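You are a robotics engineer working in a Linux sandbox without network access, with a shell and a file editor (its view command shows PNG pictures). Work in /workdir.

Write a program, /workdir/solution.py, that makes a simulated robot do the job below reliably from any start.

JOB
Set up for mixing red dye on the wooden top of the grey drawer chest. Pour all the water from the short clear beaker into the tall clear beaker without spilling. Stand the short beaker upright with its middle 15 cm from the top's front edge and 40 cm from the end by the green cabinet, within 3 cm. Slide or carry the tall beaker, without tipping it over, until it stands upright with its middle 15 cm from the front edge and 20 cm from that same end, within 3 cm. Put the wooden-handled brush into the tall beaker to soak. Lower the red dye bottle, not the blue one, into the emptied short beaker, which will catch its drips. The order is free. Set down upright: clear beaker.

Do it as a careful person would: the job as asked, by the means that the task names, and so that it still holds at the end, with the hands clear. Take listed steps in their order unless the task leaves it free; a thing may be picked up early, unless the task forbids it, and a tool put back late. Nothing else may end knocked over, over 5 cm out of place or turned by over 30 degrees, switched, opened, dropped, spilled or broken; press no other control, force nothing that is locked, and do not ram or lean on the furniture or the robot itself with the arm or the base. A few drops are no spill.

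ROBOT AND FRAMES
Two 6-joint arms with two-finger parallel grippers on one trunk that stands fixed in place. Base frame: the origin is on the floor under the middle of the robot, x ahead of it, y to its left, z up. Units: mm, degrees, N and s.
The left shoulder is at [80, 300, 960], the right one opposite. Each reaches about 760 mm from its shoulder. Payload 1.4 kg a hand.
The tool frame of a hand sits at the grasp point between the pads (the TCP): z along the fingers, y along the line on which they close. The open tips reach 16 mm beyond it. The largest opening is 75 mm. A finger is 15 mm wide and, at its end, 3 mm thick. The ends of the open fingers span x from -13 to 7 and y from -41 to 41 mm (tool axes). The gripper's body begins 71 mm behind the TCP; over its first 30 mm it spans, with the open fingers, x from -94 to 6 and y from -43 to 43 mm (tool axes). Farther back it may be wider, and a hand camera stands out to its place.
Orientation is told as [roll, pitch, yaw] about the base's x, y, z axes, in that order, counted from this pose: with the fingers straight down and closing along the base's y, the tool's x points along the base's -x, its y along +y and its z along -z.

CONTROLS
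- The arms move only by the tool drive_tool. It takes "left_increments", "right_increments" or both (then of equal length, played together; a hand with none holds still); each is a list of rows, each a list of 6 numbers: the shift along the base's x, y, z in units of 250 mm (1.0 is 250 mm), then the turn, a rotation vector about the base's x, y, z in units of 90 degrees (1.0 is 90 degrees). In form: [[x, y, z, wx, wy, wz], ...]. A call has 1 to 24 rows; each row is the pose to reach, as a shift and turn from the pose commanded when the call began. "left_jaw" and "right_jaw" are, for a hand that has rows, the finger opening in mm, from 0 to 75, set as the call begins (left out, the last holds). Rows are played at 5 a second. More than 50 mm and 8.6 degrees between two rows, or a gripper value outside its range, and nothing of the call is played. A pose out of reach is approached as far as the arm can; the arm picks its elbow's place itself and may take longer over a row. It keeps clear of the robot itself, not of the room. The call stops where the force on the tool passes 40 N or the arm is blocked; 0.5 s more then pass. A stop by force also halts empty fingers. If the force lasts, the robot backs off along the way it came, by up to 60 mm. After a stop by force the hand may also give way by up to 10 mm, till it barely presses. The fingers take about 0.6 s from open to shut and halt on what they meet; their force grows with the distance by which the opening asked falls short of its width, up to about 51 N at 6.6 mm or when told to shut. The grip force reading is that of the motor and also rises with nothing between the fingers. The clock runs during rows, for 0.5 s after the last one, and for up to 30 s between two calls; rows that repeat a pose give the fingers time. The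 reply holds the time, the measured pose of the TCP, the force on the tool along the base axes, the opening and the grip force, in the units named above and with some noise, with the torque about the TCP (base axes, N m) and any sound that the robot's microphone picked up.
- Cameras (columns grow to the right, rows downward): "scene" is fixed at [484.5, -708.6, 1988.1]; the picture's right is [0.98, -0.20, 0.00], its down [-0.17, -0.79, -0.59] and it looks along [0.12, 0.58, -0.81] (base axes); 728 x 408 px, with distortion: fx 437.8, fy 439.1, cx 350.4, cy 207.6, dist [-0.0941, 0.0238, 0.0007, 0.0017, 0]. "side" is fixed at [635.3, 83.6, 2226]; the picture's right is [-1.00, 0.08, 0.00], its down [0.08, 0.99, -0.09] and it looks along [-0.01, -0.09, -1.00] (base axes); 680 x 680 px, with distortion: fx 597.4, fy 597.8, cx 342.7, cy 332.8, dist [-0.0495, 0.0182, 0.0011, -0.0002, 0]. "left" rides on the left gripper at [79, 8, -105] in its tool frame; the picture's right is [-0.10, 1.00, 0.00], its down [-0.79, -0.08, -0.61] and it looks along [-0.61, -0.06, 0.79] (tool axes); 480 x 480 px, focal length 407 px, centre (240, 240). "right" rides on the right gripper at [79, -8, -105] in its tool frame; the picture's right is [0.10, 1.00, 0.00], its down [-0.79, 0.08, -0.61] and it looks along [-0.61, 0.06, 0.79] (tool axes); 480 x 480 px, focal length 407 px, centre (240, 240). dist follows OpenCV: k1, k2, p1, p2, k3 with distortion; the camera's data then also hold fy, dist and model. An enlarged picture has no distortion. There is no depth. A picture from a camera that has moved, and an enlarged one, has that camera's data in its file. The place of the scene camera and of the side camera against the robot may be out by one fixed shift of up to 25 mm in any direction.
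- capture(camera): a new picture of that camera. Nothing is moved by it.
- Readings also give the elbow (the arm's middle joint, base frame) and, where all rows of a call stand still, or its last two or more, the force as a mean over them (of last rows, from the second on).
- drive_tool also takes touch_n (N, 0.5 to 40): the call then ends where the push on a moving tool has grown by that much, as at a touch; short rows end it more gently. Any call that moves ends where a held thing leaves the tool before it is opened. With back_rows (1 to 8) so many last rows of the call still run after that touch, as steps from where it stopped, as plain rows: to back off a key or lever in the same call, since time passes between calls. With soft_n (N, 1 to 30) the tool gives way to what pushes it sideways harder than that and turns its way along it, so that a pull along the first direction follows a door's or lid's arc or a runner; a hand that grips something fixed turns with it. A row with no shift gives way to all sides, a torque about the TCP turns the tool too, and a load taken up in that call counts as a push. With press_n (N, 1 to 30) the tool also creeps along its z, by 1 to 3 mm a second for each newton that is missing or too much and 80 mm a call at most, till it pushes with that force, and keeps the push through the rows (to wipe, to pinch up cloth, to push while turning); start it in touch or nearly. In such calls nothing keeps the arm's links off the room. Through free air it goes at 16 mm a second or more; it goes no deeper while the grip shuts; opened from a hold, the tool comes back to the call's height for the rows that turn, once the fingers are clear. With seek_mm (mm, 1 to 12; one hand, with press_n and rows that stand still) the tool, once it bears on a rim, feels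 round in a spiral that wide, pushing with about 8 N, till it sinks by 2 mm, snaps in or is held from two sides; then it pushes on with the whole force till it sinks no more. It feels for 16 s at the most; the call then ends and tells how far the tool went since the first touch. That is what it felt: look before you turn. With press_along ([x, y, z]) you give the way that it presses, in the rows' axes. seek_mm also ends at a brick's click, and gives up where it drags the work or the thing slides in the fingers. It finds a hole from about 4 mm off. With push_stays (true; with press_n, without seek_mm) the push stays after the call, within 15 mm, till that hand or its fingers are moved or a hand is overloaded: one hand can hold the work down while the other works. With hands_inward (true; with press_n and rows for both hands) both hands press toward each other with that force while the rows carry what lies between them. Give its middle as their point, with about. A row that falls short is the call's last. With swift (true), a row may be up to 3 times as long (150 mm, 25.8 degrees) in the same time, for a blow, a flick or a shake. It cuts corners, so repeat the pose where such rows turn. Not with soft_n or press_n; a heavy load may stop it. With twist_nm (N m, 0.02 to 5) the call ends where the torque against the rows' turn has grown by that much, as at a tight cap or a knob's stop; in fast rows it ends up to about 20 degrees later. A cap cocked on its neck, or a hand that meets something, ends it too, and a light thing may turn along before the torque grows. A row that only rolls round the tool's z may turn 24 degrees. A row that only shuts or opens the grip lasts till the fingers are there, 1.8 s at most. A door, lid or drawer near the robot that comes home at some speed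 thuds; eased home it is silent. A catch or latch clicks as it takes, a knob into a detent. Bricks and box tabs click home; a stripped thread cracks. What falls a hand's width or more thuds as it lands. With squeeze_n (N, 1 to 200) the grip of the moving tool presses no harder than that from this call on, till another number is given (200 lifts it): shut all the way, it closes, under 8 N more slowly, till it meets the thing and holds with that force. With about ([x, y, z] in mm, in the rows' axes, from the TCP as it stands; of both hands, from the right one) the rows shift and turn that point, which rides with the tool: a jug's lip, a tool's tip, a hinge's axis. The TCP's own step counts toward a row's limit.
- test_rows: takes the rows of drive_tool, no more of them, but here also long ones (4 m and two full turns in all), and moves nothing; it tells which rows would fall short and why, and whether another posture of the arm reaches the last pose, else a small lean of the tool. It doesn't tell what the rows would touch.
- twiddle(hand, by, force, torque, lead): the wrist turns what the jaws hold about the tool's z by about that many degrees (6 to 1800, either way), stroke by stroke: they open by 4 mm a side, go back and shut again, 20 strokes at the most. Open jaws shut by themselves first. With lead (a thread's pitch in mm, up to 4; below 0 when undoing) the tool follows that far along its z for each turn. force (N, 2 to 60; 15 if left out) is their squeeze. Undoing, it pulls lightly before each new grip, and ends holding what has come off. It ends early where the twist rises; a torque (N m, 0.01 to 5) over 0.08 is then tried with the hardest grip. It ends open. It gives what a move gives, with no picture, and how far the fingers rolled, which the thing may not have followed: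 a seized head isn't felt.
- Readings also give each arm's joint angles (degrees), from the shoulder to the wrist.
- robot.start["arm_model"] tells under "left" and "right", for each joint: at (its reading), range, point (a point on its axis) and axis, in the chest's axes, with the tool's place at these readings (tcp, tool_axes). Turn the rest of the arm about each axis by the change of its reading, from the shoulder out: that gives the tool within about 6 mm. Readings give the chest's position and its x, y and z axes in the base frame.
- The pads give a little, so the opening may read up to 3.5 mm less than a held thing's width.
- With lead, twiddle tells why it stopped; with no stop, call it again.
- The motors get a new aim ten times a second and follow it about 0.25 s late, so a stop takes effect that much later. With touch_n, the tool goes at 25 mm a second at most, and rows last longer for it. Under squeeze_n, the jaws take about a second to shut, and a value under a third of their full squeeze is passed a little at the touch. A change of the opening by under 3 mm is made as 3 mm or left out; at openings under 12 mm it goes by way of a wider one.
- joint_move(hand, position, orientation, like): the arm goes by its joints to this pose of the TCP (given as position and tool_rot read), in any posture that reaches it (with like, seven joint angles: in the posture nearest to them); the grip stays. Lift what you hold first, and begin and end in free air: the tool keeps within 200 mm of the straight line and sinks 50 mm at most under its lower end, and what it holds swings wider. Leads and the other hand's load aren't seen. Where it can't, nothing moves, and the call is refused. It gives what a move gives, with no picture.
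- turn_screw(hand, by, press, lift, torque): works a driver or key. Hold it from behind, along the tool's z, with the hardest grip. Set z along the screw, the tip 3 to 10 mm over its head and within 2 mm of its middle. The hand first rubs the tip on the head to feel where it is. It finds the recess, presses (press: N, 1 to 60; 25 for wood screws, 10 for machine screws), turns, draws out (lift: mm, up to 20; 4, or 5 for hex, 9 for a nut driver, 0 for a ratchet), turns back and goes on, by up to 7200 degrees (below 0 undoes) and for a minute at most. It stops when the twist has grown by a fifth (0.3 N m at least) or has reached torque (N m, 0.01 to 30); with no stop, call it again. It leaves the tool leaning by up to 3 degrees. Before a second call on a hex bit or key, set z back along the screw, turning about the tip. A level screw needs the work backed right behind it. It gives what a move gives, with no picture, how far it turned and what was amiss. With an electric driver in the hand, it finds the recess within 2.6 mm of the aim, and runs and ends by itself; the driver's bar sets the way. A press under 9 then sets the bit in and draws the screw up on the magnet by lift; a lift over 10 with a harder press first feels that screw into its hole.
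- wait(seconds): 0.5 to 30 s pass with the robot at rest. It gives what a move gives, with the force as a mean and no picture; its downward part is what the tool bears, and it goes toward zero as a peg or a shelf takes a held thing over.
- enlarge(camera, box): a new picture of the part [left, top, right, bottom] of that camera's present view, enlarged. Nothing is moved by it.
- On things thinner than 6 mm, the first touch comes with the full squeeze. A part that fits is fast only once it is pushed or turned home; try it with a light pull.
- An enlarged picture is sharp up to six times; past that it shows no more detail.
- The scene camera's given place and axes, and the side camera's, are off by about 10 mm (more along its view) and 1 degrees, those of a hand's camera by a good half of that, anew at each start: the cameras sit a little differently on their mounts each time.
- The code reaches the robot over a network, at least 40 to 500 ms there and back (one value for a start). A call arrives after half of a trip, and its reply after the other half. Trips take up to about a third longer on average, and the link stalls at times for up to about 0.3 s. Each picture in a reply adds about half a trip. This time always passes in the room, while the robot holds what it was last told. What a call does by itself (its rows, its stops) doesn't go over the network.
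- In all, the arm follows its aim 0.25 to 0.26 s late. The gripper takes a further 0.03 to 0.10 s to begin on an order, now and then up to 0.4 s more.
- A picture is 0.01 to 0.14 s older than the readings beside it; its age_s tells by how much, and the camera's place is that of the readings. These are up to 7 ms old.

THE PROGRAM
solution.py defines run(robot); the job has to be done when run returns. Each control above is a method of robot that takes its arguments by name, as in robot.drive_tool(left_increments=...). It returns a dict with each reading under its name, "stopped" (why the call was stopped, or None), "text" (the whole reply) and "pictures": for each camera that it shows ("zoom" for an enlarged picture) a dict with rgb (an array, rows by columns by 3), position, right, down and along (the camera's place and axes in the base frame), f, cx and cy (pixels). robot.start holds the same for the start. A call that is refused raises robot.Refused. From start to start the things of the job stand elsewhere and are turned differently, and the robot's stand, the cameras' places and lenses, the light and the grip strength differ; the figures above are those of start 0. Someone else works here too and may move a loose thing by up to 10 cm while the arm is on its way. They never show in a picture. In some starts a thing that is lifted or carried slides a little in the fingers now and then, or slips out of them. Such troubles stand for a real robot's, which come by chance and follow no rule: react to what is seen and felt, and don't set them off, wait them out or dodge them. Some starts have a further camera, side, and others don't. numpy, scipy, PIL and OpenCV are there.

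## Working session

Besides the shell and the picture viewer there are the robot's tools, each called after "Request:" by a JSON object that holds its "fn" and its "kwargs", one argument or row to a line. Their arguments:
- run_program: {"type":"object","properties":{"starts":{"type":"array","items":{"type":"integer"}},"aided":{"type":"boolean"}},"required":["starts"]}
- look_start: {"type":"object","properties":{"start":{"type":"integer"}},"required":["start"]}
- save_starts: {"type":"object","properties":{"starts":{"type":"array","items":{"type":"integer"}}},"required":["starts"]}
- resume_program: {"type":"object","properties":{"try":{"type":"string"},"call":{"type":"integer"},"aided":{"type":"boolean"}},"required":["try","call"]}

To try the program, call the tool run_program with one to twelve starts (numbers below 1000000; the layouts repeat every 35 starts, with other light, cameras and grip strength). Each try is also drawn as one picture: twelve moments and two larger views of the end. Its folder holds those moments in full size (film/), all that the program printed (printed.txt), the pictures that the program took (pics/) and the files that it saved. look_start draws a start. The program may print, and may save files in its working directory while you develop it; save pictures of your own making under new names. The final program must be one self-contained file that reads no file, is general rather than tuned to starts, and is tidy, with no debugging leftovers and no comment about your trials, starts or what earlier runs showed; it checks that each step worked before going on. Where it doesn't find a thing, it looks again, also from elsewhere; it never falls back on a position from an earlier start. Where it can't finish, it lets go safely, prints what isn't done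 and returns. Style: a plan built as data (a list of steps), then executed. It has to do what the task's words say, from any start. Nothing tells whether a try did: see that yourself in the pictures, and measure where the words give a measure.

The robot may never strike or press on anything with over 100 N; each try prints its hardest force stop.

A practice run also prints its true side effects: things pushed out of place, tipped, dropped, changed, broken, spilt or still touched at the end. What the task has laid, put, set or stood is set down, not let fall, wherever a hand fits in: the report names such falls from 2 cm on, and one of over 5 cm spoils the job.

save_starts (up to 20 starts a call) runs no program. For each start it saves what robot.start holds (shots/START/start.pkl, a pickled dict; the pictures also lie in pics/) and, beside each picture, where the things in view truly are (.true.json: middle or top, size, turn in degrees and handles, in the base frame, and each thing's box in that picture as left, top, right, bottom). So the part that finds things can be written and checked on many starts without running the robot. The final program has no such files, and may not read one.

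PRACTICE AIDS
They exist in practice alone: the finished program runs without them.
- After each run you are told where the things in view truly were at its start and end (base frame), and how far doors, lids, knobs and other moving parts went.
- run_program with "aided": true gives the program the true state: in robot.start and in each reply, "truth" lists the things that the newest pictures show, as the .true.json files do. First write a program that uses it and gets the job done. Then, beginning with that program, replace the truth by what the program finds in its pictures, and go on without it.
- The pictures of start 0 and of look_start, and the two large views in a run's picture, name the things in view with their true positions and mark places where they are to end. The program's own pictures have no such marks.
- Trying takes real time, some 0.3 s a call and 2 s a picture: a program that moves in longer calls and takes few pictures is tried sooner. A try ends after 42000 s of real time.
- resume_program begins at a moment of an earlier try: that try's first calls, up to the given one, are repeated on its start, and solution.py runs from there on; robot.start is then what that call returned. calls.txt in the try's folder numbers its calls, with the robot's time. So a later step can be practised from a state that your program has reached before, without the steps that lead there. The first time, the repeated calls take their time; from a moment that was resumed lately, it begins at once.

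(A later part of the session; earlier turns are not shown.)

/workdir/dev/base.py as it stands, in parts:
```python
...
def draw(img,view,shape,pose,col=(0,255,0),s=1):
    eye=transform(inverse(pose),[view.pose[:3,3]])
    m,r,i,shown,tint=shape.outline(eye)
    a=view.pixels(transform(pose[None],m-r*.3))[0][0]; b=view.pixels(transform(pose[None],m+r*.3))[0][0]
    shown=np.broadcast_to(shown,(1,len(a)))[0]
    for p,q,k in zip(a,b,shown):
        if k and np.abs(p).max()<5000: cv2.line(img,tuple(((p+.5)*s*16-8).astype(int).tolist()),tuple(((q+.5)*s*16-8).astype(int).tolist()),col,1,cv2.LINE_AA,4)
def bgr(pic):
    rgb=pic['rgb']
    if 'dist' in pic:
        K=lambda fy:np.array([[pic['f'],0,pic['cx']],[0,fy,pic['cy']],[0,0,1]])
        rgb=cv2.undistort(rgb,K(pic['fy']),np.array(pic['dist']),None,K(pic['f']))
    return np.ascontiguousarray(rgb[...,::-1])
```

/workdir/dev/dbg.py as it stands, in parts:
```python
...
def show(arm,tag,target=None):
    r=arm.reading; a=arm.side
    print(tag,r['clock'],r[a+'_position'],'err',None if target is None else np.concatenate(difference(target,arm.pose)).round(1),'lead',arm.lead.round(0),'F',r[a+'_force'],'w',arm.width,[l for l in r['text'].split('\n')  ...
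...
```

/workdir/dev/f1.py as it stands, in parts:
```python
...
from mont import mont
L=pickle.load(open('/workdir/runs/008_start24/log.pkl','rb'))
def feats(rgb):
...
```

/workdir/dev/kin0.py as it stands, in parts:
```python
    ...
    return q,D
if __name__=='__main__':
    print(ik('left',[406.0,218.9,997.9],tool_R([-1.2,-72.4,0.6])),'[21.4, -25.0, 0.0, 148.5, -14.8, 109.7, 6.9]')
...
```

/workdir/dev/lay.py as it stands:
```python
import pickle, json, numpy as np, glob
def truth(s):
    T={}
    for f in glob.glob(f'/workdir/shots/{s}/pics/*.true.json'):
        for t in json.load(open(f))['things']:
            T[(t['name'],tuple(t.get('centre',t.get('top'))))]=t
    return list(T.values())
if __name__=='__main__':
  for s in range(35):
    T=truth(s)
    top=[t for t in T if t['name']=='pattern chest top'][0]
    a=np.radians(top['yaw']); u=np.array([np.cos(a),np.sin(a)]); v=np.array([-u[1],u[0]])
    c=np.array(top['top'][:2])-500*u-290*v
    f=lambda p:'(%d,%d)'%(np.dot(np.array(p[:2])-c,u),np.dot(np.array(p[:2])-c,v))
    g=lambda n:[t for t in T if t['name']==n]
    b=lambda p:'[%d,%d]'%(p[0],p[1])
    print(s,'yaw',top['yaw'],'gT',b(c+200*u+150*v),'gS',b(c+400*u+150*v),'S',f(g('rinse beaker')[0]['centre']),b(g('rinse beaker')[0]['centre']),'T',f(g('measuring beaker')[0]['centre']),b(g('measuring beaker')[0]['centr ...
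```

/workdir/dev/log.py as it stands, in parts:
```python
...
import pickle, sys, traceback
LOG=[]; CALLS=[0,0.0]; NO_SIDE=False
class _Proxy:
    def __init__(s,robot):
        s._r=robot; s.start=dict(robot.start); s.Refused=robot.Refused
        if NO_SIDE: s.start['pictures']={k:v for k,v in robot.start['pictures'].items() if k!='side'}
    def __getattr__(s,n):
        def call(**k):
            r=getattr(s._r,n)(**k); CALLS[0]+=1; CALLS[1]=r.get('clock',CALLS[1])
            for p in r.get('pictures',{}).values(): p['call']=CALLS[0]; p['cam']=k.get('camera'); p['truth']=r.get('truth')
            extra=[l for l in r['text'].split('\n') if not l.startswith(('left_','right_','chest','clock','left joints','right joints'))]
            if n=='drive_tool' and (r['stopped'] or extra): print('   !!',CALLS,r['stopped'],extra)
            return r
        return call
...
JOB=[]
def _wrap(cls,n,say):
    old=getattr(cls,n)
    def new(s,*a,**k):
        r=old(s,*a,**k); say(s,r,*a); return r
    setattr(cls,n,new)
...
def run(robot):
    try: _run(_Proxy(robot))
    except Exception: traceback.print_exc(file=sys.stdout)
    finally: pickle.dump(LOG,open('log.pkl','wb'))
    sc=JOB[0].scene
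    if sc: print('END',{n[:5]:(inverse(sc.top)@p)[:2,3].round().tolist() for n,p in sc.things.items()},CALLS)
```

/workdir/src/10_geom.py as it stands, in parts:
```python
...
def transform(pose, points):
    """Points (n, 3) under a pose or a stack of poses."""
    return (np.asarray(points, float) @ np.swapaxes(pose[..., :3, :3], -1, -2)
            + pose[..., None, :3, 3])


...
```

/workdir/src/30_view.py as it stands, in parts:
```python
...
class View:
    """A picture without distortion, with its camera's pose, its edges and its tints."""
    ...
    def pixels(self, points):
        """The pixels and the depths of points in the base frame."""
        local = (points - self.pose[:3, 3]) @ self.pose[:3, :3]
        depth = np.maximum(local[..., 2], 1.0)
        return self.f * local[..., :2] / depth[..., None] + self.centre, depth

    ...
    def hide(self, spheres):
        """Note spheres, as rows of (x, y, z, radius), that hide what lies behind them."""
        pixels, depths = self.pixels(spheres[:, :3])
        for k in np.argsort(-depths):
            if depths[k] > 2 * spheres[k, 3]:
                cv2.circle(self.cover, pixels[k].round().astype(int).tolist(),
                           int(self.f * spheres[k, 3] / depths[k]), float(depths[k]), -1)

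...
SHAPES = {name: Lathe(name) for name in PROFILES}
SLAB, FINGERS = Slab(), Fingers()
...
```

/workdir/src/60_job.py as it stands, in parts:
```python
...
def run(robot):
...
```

View /workdir/runs/010_start14/film.png

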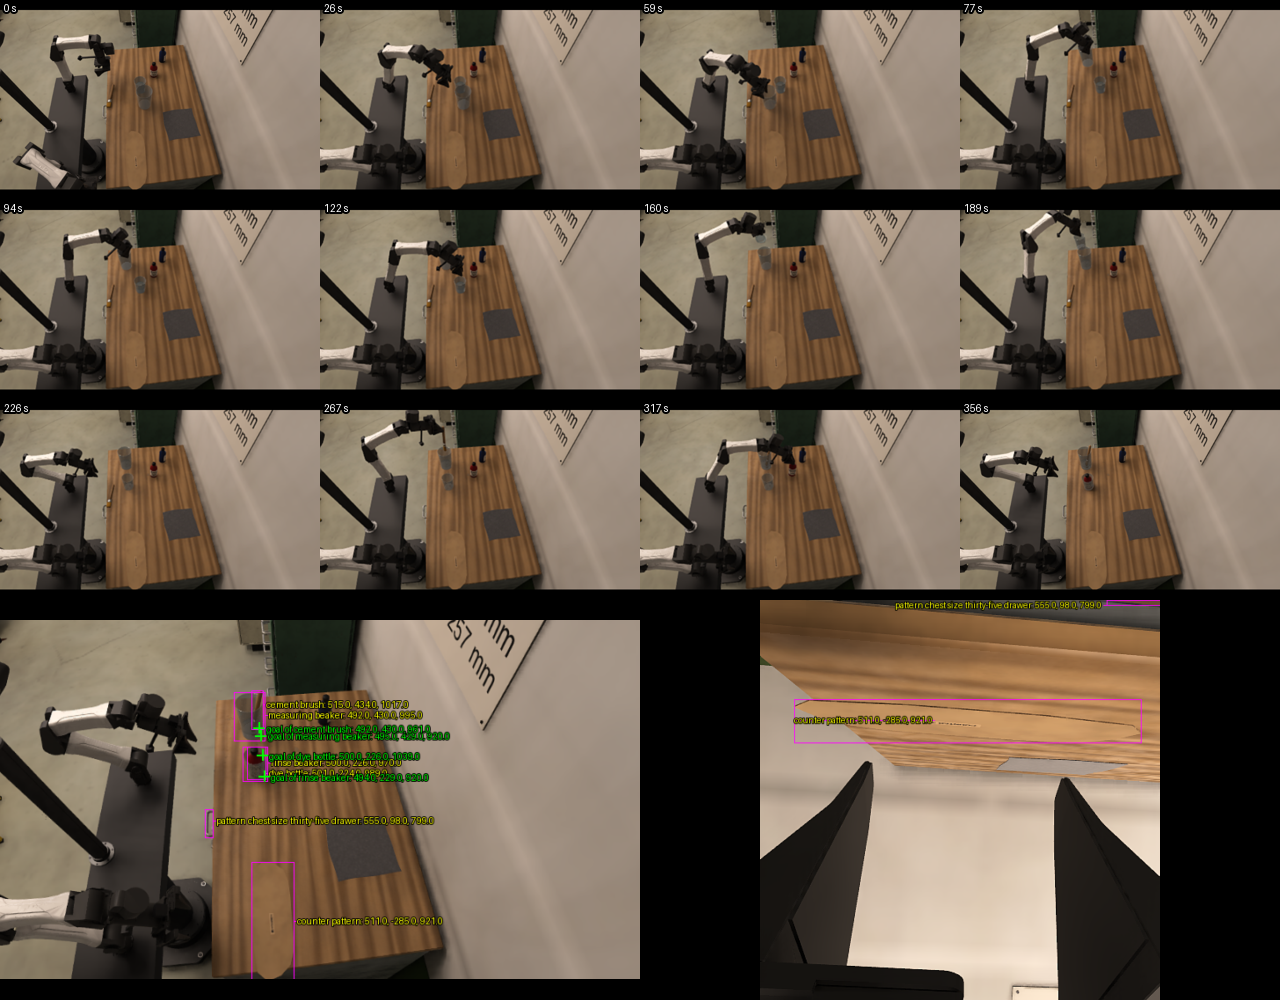

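```bash
cd /workdir; head -c 11000 runs/010_start14/printed.txt
```

```text
    0 tie_to_fingers fingers m 0.89/2.00 [0.0, -0.9, 2.5, 0.3, 0.1, -0.2]
    1 tie_to_fingers fingers m 0.76/2.00 [1.5, 3.0, -7.5, -0.2, 0.1, 0.1]
    2 find_top top m 0.83/1.00 [60.8, 97.1, 5.9, 0.4, 0.1, -0.4]
    3 find_top top m 0.83/1.00 [-0.4, -0.1, 1.0, 0.0, 0.2, 0.0]
    4 find_top top m 0.83/0.98 [31.6, 111.4, 15.7, 0.4, 0.3, -0.3]
    5 find_top top m 0.83/0.98 [0.1, -0.5, 0.0, 0.1, 0.1, -0.0]
      6 search tall  0.65/2.00 d69
      7 search short 0.68/2.00 d123
      8 search red b 0.48/2.00 d216
      9 search blue  0.49/2.00 d374
      10 search brush 0.48/2.00 d396
Plan: stand the tall beaker at its place; pour the water and stand the short beaker at its place; put the brush into the tall beaker; put the red bottle into the short beaker
== stand the tall beaker at its place: left pitch 55 cost 22
      11 confirm tall  0.09/1.86 d5
Setback: the tall beaker is no longer where it stood
      12 search tall  0.62/1.73 d101
      13 search short 0.67/1.32 d1
      14 search red b 0.48/2.00 d0
      15 search blue  0.49/2.00 d0
      16 search brush 0.50/1.92 d128
      17 search tall  0.63/2.00 d1
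      18 search short 0.71/2.00 d1
      19 search red b 0.48/2.00 d0
      20 search blue  0.49/2.00 d1
      21 search brush 0.48/2.00 d123
Plan: stand the tall beaker at its place; pour the water and stand the short beaker at its place; put the brush into the tall beaker; put the red bottle into the short beaker
== stand the tall beaker at its place: left pitch 40 cost 14
      22 confirm tall  0.59/1.97 d0
      23 confirm short 0.71/2.00 d0
      24 confirm red b 0.49/2.00 d0
      25 confirm blue  0.49/2.00 d1
      26 confirm brush 0.52/1.75 d1
    27 sight tall beaker m 0.82/0.62 [13.4, 3.5, -1.1, 0.4, 0.1, 1.3]
  realign [13.4  3.1]
== stand the tall beaker at its place: left pitch 40 cost 12
  settle left t60 c26 [482, 38, 1099] err [0, -1, 0, 0, 0, 0] lead [1, 0, -3, 0, 1, 0] w 40.0
    28 sight tall beaker m 0.78/0.31 [2.0, -0.5, 1.3, -0.2, -0.4, 0.2]
  settle left t64 c29 [490, 34, 1055] err [0, -1, 0, 0, 0, 0] lead [0, 1, 5, -1, -1, 0] w 40.0
  set_jaw left t66 c30 [490, 34, 1056] err [0, 0, 0, 0, 0, 0] lead [0, 0, 0, 0, 0, 0] w 4.8
  settle left t70 c32 [489, 35, 1091] err [-1, 1, 1, 0, 0, 0] lead [3, -1, -4, 0, 0, 0] w 4.0
    29 check_hold tall beaker m 0.76/0.30 [5.7, -1.3, 2.0, 0.1, -3.3, -0.8]
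  hold: lean 3.5 w 4.0 tcp in thing [  6.3 -46.1 134.3] err [-1, 1, 1, 0, 0, 0]
  settle left t82 c38 [519, 389, 1090] err [0, 1, 0, 0, 0, 0] lead [0, 1, 6, 1, -1, 0] w 4.0
    30 check_hold tall beaker m 0.66/0.30 [2.0, 0.3, -0.7, 0.1, -0.8, 0.1]
  hold: lean 0.8 w 4.0 tcp in thing [  5.1 -45.9 134.7] err [0, 1, 0, 0, 0, 0]
    31 check_load tall beaker m 0.71/1.06 [8.3, 2.1, -3.4, -0.9, 0.1, -0.0]
      32 confirm short 0.80/0.34 d2
      33 confirm red b 0.42/1.75 d1
      34 confirm blue  0.51/1.67 d1
      35 confirm brush 0.55/0.24 d6
  realign [-8.4 -3.1]
  settle left t90 c43 [509, 386, 1090] err [-1, 1, 1, 0, 0, 0] lead [-1, 0, 3, 1, -1, 0] w 4.0
  settle left t92 c44 [508, 386, 1069] err [-2, 0, 1, 0, 0, 0] lead [-1, 0, 3, 1, -1, 0] w 4.0
  unload left t95 c46 [507, 387, 1056] err [-1, 1, 0, 0, 0, 0] lead [0, 0, 0, 0, 0, 0] w 4.0
  set_jaw left t98 c47 [507, 387, 1056] err [0, 1, 0, 0, 0, 0] lead [0, 0, 0, 0, 0, 0] w 40.0
      36 search tall  0.65/2.00 d3
      37 search short 0.73/2.00 d0
      38 search red b 0.49/2.00 d1
      39 search blue  0.49/2.00 d1
      40 search brush 0.48/2.00 d120
== pour the water and stand the short beaker at its place: left pitch 46 cost 13
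      41 confirm tall  0.51/1.69 d1
      42 confirm short 0.72/2.00 d0
      43 confirm red b 0.49/2.00 d0
      44 confirm blue  0.49/2.00 d1
      45 confirm brush 0.46/2.00 d0
    46 sight short beaker m 0.73/0.79 [12.1, -2.5, -3.9, 0.2, -0.6, -0.4]
  realign [11.9 -2.5]
== pour the water and stand the short beaker at its place: left pitch 46 cost 13
  settle left t123 c57 [595, 224, 1049] err [0, 1, 1, 0, 0, 0] lead [2, -1, -10, 1, 1, 0] w 37.2
    47 sight short beaker m 0.77/0.39 [-1.3, 0.7, 1.2, -0.3, 0.6, 0.7]
  settle left t128 c60 [602, 222, 1005] err [0, 0, -2, 0, 0, 0] lead [1, -1, -14, 1, 1, 0] w 37.2
  set_jaw left t130 c61 [602, 222, 1004] err [0, -1, -3, 0, 0, 0] lead [0, 0, 0, 0, 0, 0] w 8.4
  settle left t133 c63 [601, 224, 1039] err [0, 1, -2, 1, 1, 0] lead [6, -1, 20, -1, -3, 0] w 8.4
    48 check_hold short beaker m 0.73/0.63 [9.6, -0.8, 6.0, -0.8, -0.3, 4.0]
  hold: lean 0.5 w 8.4 tcp in thing [ 0.4 35.1 83.8] err [0, 1, -2, 1, 1, 0]
  settle left t144 c66 [475, 574, 1101] err [1, 0, 2, -1, 0, 1] lead [6, -1, 20, -1, -3, 0] w 8.4
    49 check_hold short beaker m 0.74/0.67 [2.1, -0.9, -0.1, -0.7, 0.9, 2.1]
  hold: lean 2.0 w 8.4 tcp in thing [-0.7 36.1 84.2] err [1, 0, 2, -1, 0, 1]
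    50 check_load short beaker m 0.41/1.85 [-3.5, 1.6, -2.4, -1.2, -2.1, 0.2]
      51 confirm tall  0.59/2.00 d2
      52 confirm red b 0.69/0.69 d4
      53 confirm blue  0.48/1.23 d2
      54 confirm brush 0.00/0.00 d0
    55 check_hold short beaker m 0.69/0.68 [0.1, 0.3, -0.4, 0.8, 1.5, -1.2]
  hold: lean 31.0 w 8.4 tcp in thing [-2.3 36.7 84.1] err [1, -1, 1, 0, 0, 0]
    56 check_hold short beaker m 0.75/0.68 [-1.4, 0.6, -0.4, 0.1, 1.4, -0.5]
  hold: lean 45.6 w 8.4 tcp in thing [-2.2 36.5 84.7] err [1, -1, -1, 0, 0, 0]
    57 check_hold short beaker m 0.61/0.71 [2.7, 0.0, 0.4, -0.9, -1.1, -0.6]
  hold: lean 89.4 w 8.0 tcp in thing [-3.9 35.5 85.1] err [-2, 0, 9, 1, -2, 0]
    58 check_hold short beaker m 0.67/0.71 [-1.1, 0.3, -0.5, 0.3, 0.7, 0.4]
  hold: lean 104.8 w 7.8 tcp in thing [-3.5 36.4 85.2] err [-2, 1, 2, 1, -1, 0]
  settle left t204 c96 [504, 261, 1041] err [1, 0, 1, 0, 0, 0] lead [4, -1, 20, -1, -2, 0] w 7.6
    59 check_hold short beaker m 0.72/0.70 [-1.2, 1.4, 0.7, -0.3, 0.5, -0.7]
  hold: lean 0.6 w 7.6 tcp in thing [-2.7 34.9 84.7] err [1, 0, 1, 0, 0, 0]
    60 check_load short beaker m 0.72/1.78 [0.4, -1.4, -3.3, -2.6, -2.3, 0.3]
      61 confirm tall  0.45/0.83 d0
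      62 confirm red b 0.46/1.70 d4
      63 confirm blue  0.53/0.35 d1
      64 confirm brush 0.56/1.80 d1
  realign [ 1.1 -0.2]
  settle left t211 c101 [504, 258, 1042] err [-1, -1, 1, 0, 0, 0] lead [3, -1, 12, 0, -1, 0] w 7.6
  settle left t214 c103 [505, 259, 1018] err [0, 0, -1, 0, 0, 0] lead [3, 0, 9, 0, -1, -1] w 7.6
  unload left t217 c105 [509, 257, 1005] err [1, -1, 0, 0, 0, 0] lead [0, 0, 0, 0, 0, 0] w 7.6
  set_jaw left t220 c106 [509, 257, 1005] err [2, -1, 0, 0, 0, 0] lead [0, 0, 0, 0, 0, 0] w 37.6
      65 search tall  0.61/2.00 d2
      66 search short 0.70/2.00 d8
      67 search red b 0.48/2.00 d1
      68 search blue  0.50/2.00 d2
      69 search brush 0.50/2.00 d127
== put the brush into the tall beaker: left pitch 80 cost 12
      70 confirm tall  0.60/2.00 d0
      71 confirm short 0.63/2.00 d0
      72 confirm red b 0.49/2.00 d0
      73 confirm blue  0.49/2.00 d1
      74 confirm brush 0.53/1.43 d2
    75 sight brush m 0.71/0.91 [1.1, -0.1, 7.7, 2.0, -0.3, -6.8]
  realign [-2.9  0.5]
== put the brush into the tall beaker: left pitch 80 cost 12
  settle left t246 c117 [390, 236, 980] err [0, 0, -1, 0, 0, 0] lead [1, 2, 7, 1, 0, 0] w 43.6
    76 sight brush m 0.65/0.22 [-2.0, -3.1, -0.6, -0.2, -0.5, 0.1]
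  settle left t251 c121 [386, 228, 943] err [0, 0, -1, 0, 0, 0] lead [0, -1, 11, 0, -1, 0] w 43.6
  set_jaw left t253 c122 [385, 227, 943] err [-1, -1, -1, 0, 0, 0] lead [0, 0, 0, 0, 0, 0] w 16.8
  settle left t255 c123 [384, 227, 976] err [-2, -1, -3, 0, 0, 0] lead [0, 0, 0, 0, 0, 0] w 16.8
    77 check_hold brush m 0.63/0.20 [0.3, 3.2, -0.1, 2.0, 0.4, -0.1]
  hold: lean 86.5 w 16.8 tcp in thing [-4.800e+00 -1.000e-01  1.642e+02] err [-2, -1, -3, 0, 0, 0]
  settle left t267 c128 [493, 424, 1247] err [0, -1, -1, 0, 0, 0] lead [-1, 1, 3, 0, -1, 0] w 16.8
    78 check_hold brush m 0.62/0.21 [2.4, 0.6, 0.0, 0.4, -1.6, 0.1]
  hold: lean 1.6 w 16.8 tcp in thing [ -5.2  -0.  164.3] err [0, -1, -1, 0, 0, 0]
    79 check_load brush m 0.30/1.92 [10.5, 6.8, -7.1, -0.0, 2.5, -0.0]
      80 confirm tall  0.52/1.91 d0
      81 confirm short 0.68/1.18 d2
      82 confirm red b 0.42/1.75 d1
      83 confirm blue  0.44/2.00 d0
  settle left t274 c133 [491, 426, 1246] err [-1, 0, 1, 0, 0, 0] lead [0, 2, 1, 0, -1, 0] w 16.8
  settle left t281 c135 [492, 426, 1098] err [0, 0, 0, 0, 1, 0] lead [0, 2, 1, 0, -1, 0] w 16.8
  unload left t284 c137 [492, 425, 1089] err [0, 0, 0, 0, 0, 0] lead [0, 0, 0, 0, 0, 0] w 16.8
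  set_jaw left t286 c138 [492, 425, 1088] err [0, 0, 0, 0, 0, 0] lead [0, 0, 0, 0, 0, 0] w 43.8
      84 search tall  0.57/2.00 d1
      85 search short 0.70/2.00 d2
      86 search red b 0.48/2.00 d1
      87 search blue  0.49/2.00 d0
      88 search brush 0.30/2.00 d279
== put the red bottle into the short beaker: left pitch 65 cost 13
      89 confirm tall  0.57/0.91 d3
      90 confirm short 0.70/2.00 d0
      91 confirm red b 0.47/2.00 d0
      92 confirm blue  0.49/2.00 d0
    93 sight red bottle m 0.89/0.75 [2.3, 5.3, -4.9, 0.8, -0.2, 0.8]
  realign [2.2 4.8]
== put the red bottle into the short beaker: left pitch 65 cost 13
  settle left t310 c148 [663, 316, 1044] err [0, -1, 1, 0, 0, 0] lead [2, 2, -7, 0, 1, 0] w 56.0
    94 sight red bottle m 0.87/0.62 [-3.1, -1.5, 3.7, -0.5, -0.2, -0.2]
  settle left t313 c150 [689, 313, 1042] err [0, 2, 1, 0, 0, 0] lead [2, 2, -7, 0, 1, 0] w 56.0
  set_jaw left t315 c151 [690, 312, 1041] err [0, 1, 0, 0, 0, 0] lead [0, 0, 0, 0, 0, 0] w 25.0
  settle left t321 c155 [691, 312, 1075] err [1, 1, -1, 0, 0, 0] lead [2, -3, 35, 0, -6, 0] w 25.0
    95 check_hold red bottle m 0.84/0.50 [-0.1, -1.1, 0.7, -1.1, -0.5, 1.4]
  hold: lean 1.2 w 25.0 tcp in thing [ -3.4   0.2 121.7] err [1, 1, -1, 0, 0, 0]
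  settle left t330 c159 [504, 228, 1155] err [0, -1, 0, 0, 0, 0] lead [1, -1, 26, -1, -5, 0] w 25.0
    96 check_hold red bottle m 0.84/0.53 [-0.5, -0.1, 0.1, -0.4, 0.8, 1.2]
  hold: lean 0.9 w 25.0 tcp in thing [ -3.7  -0.  121.6] err [0, -1, 0, 0, 0, 0]
    97 check_load red bottle m 0.37/1.44 [4.4, 4.1, -2.6, -0.4, 1.1, -0.0]
      98 confirm tall  0.41/1.38 d4
      99 confirm short 0.64/1.60 d1
      100 confirm blue  0.57/1.15 d3
  realign [-5.5 -4.5]
  settle left t336 c163 [498, 224, 1154] err [0, 1, 0, 0, 0, 0] lead [1, -1, 26, -1, -5, 0] w 24.8
  settle left t343 c166 [496, 224, 1059] err [-3, 1, 1, 0, 0, 0] lead [4, -2, 23, 0, -5, 0] w 24.8
  unload left t346 c168 [498, 224, 1044] err [0, 0, 0, 0, 0, 0] lead [0, 0, 0, 0, 0, 0] w 24.8
  set_jaw left t348 c169 [498, 224, 1044] err [0, 0, 0, 0, 0, 0] lead [0, 0, 0, 0, 0, 0] w 56.0
      101 search tall  0.58/2.00 d2
      102 search short 0.47/2.00 d0
      103 search red b 0.44/2.00 d1
      104 search blue  0.49/2.00 d3
      105 search brush 0.29/2.00 d278
Not done: 
END {'tall ': [197.0, 149.0], 'short': [402.0, 157.0], 'red b': [403.0, 158.0], 'blue ': [173.0, 432.0], 'brush': [197.0, 146.0]} [173, 355.3]
```

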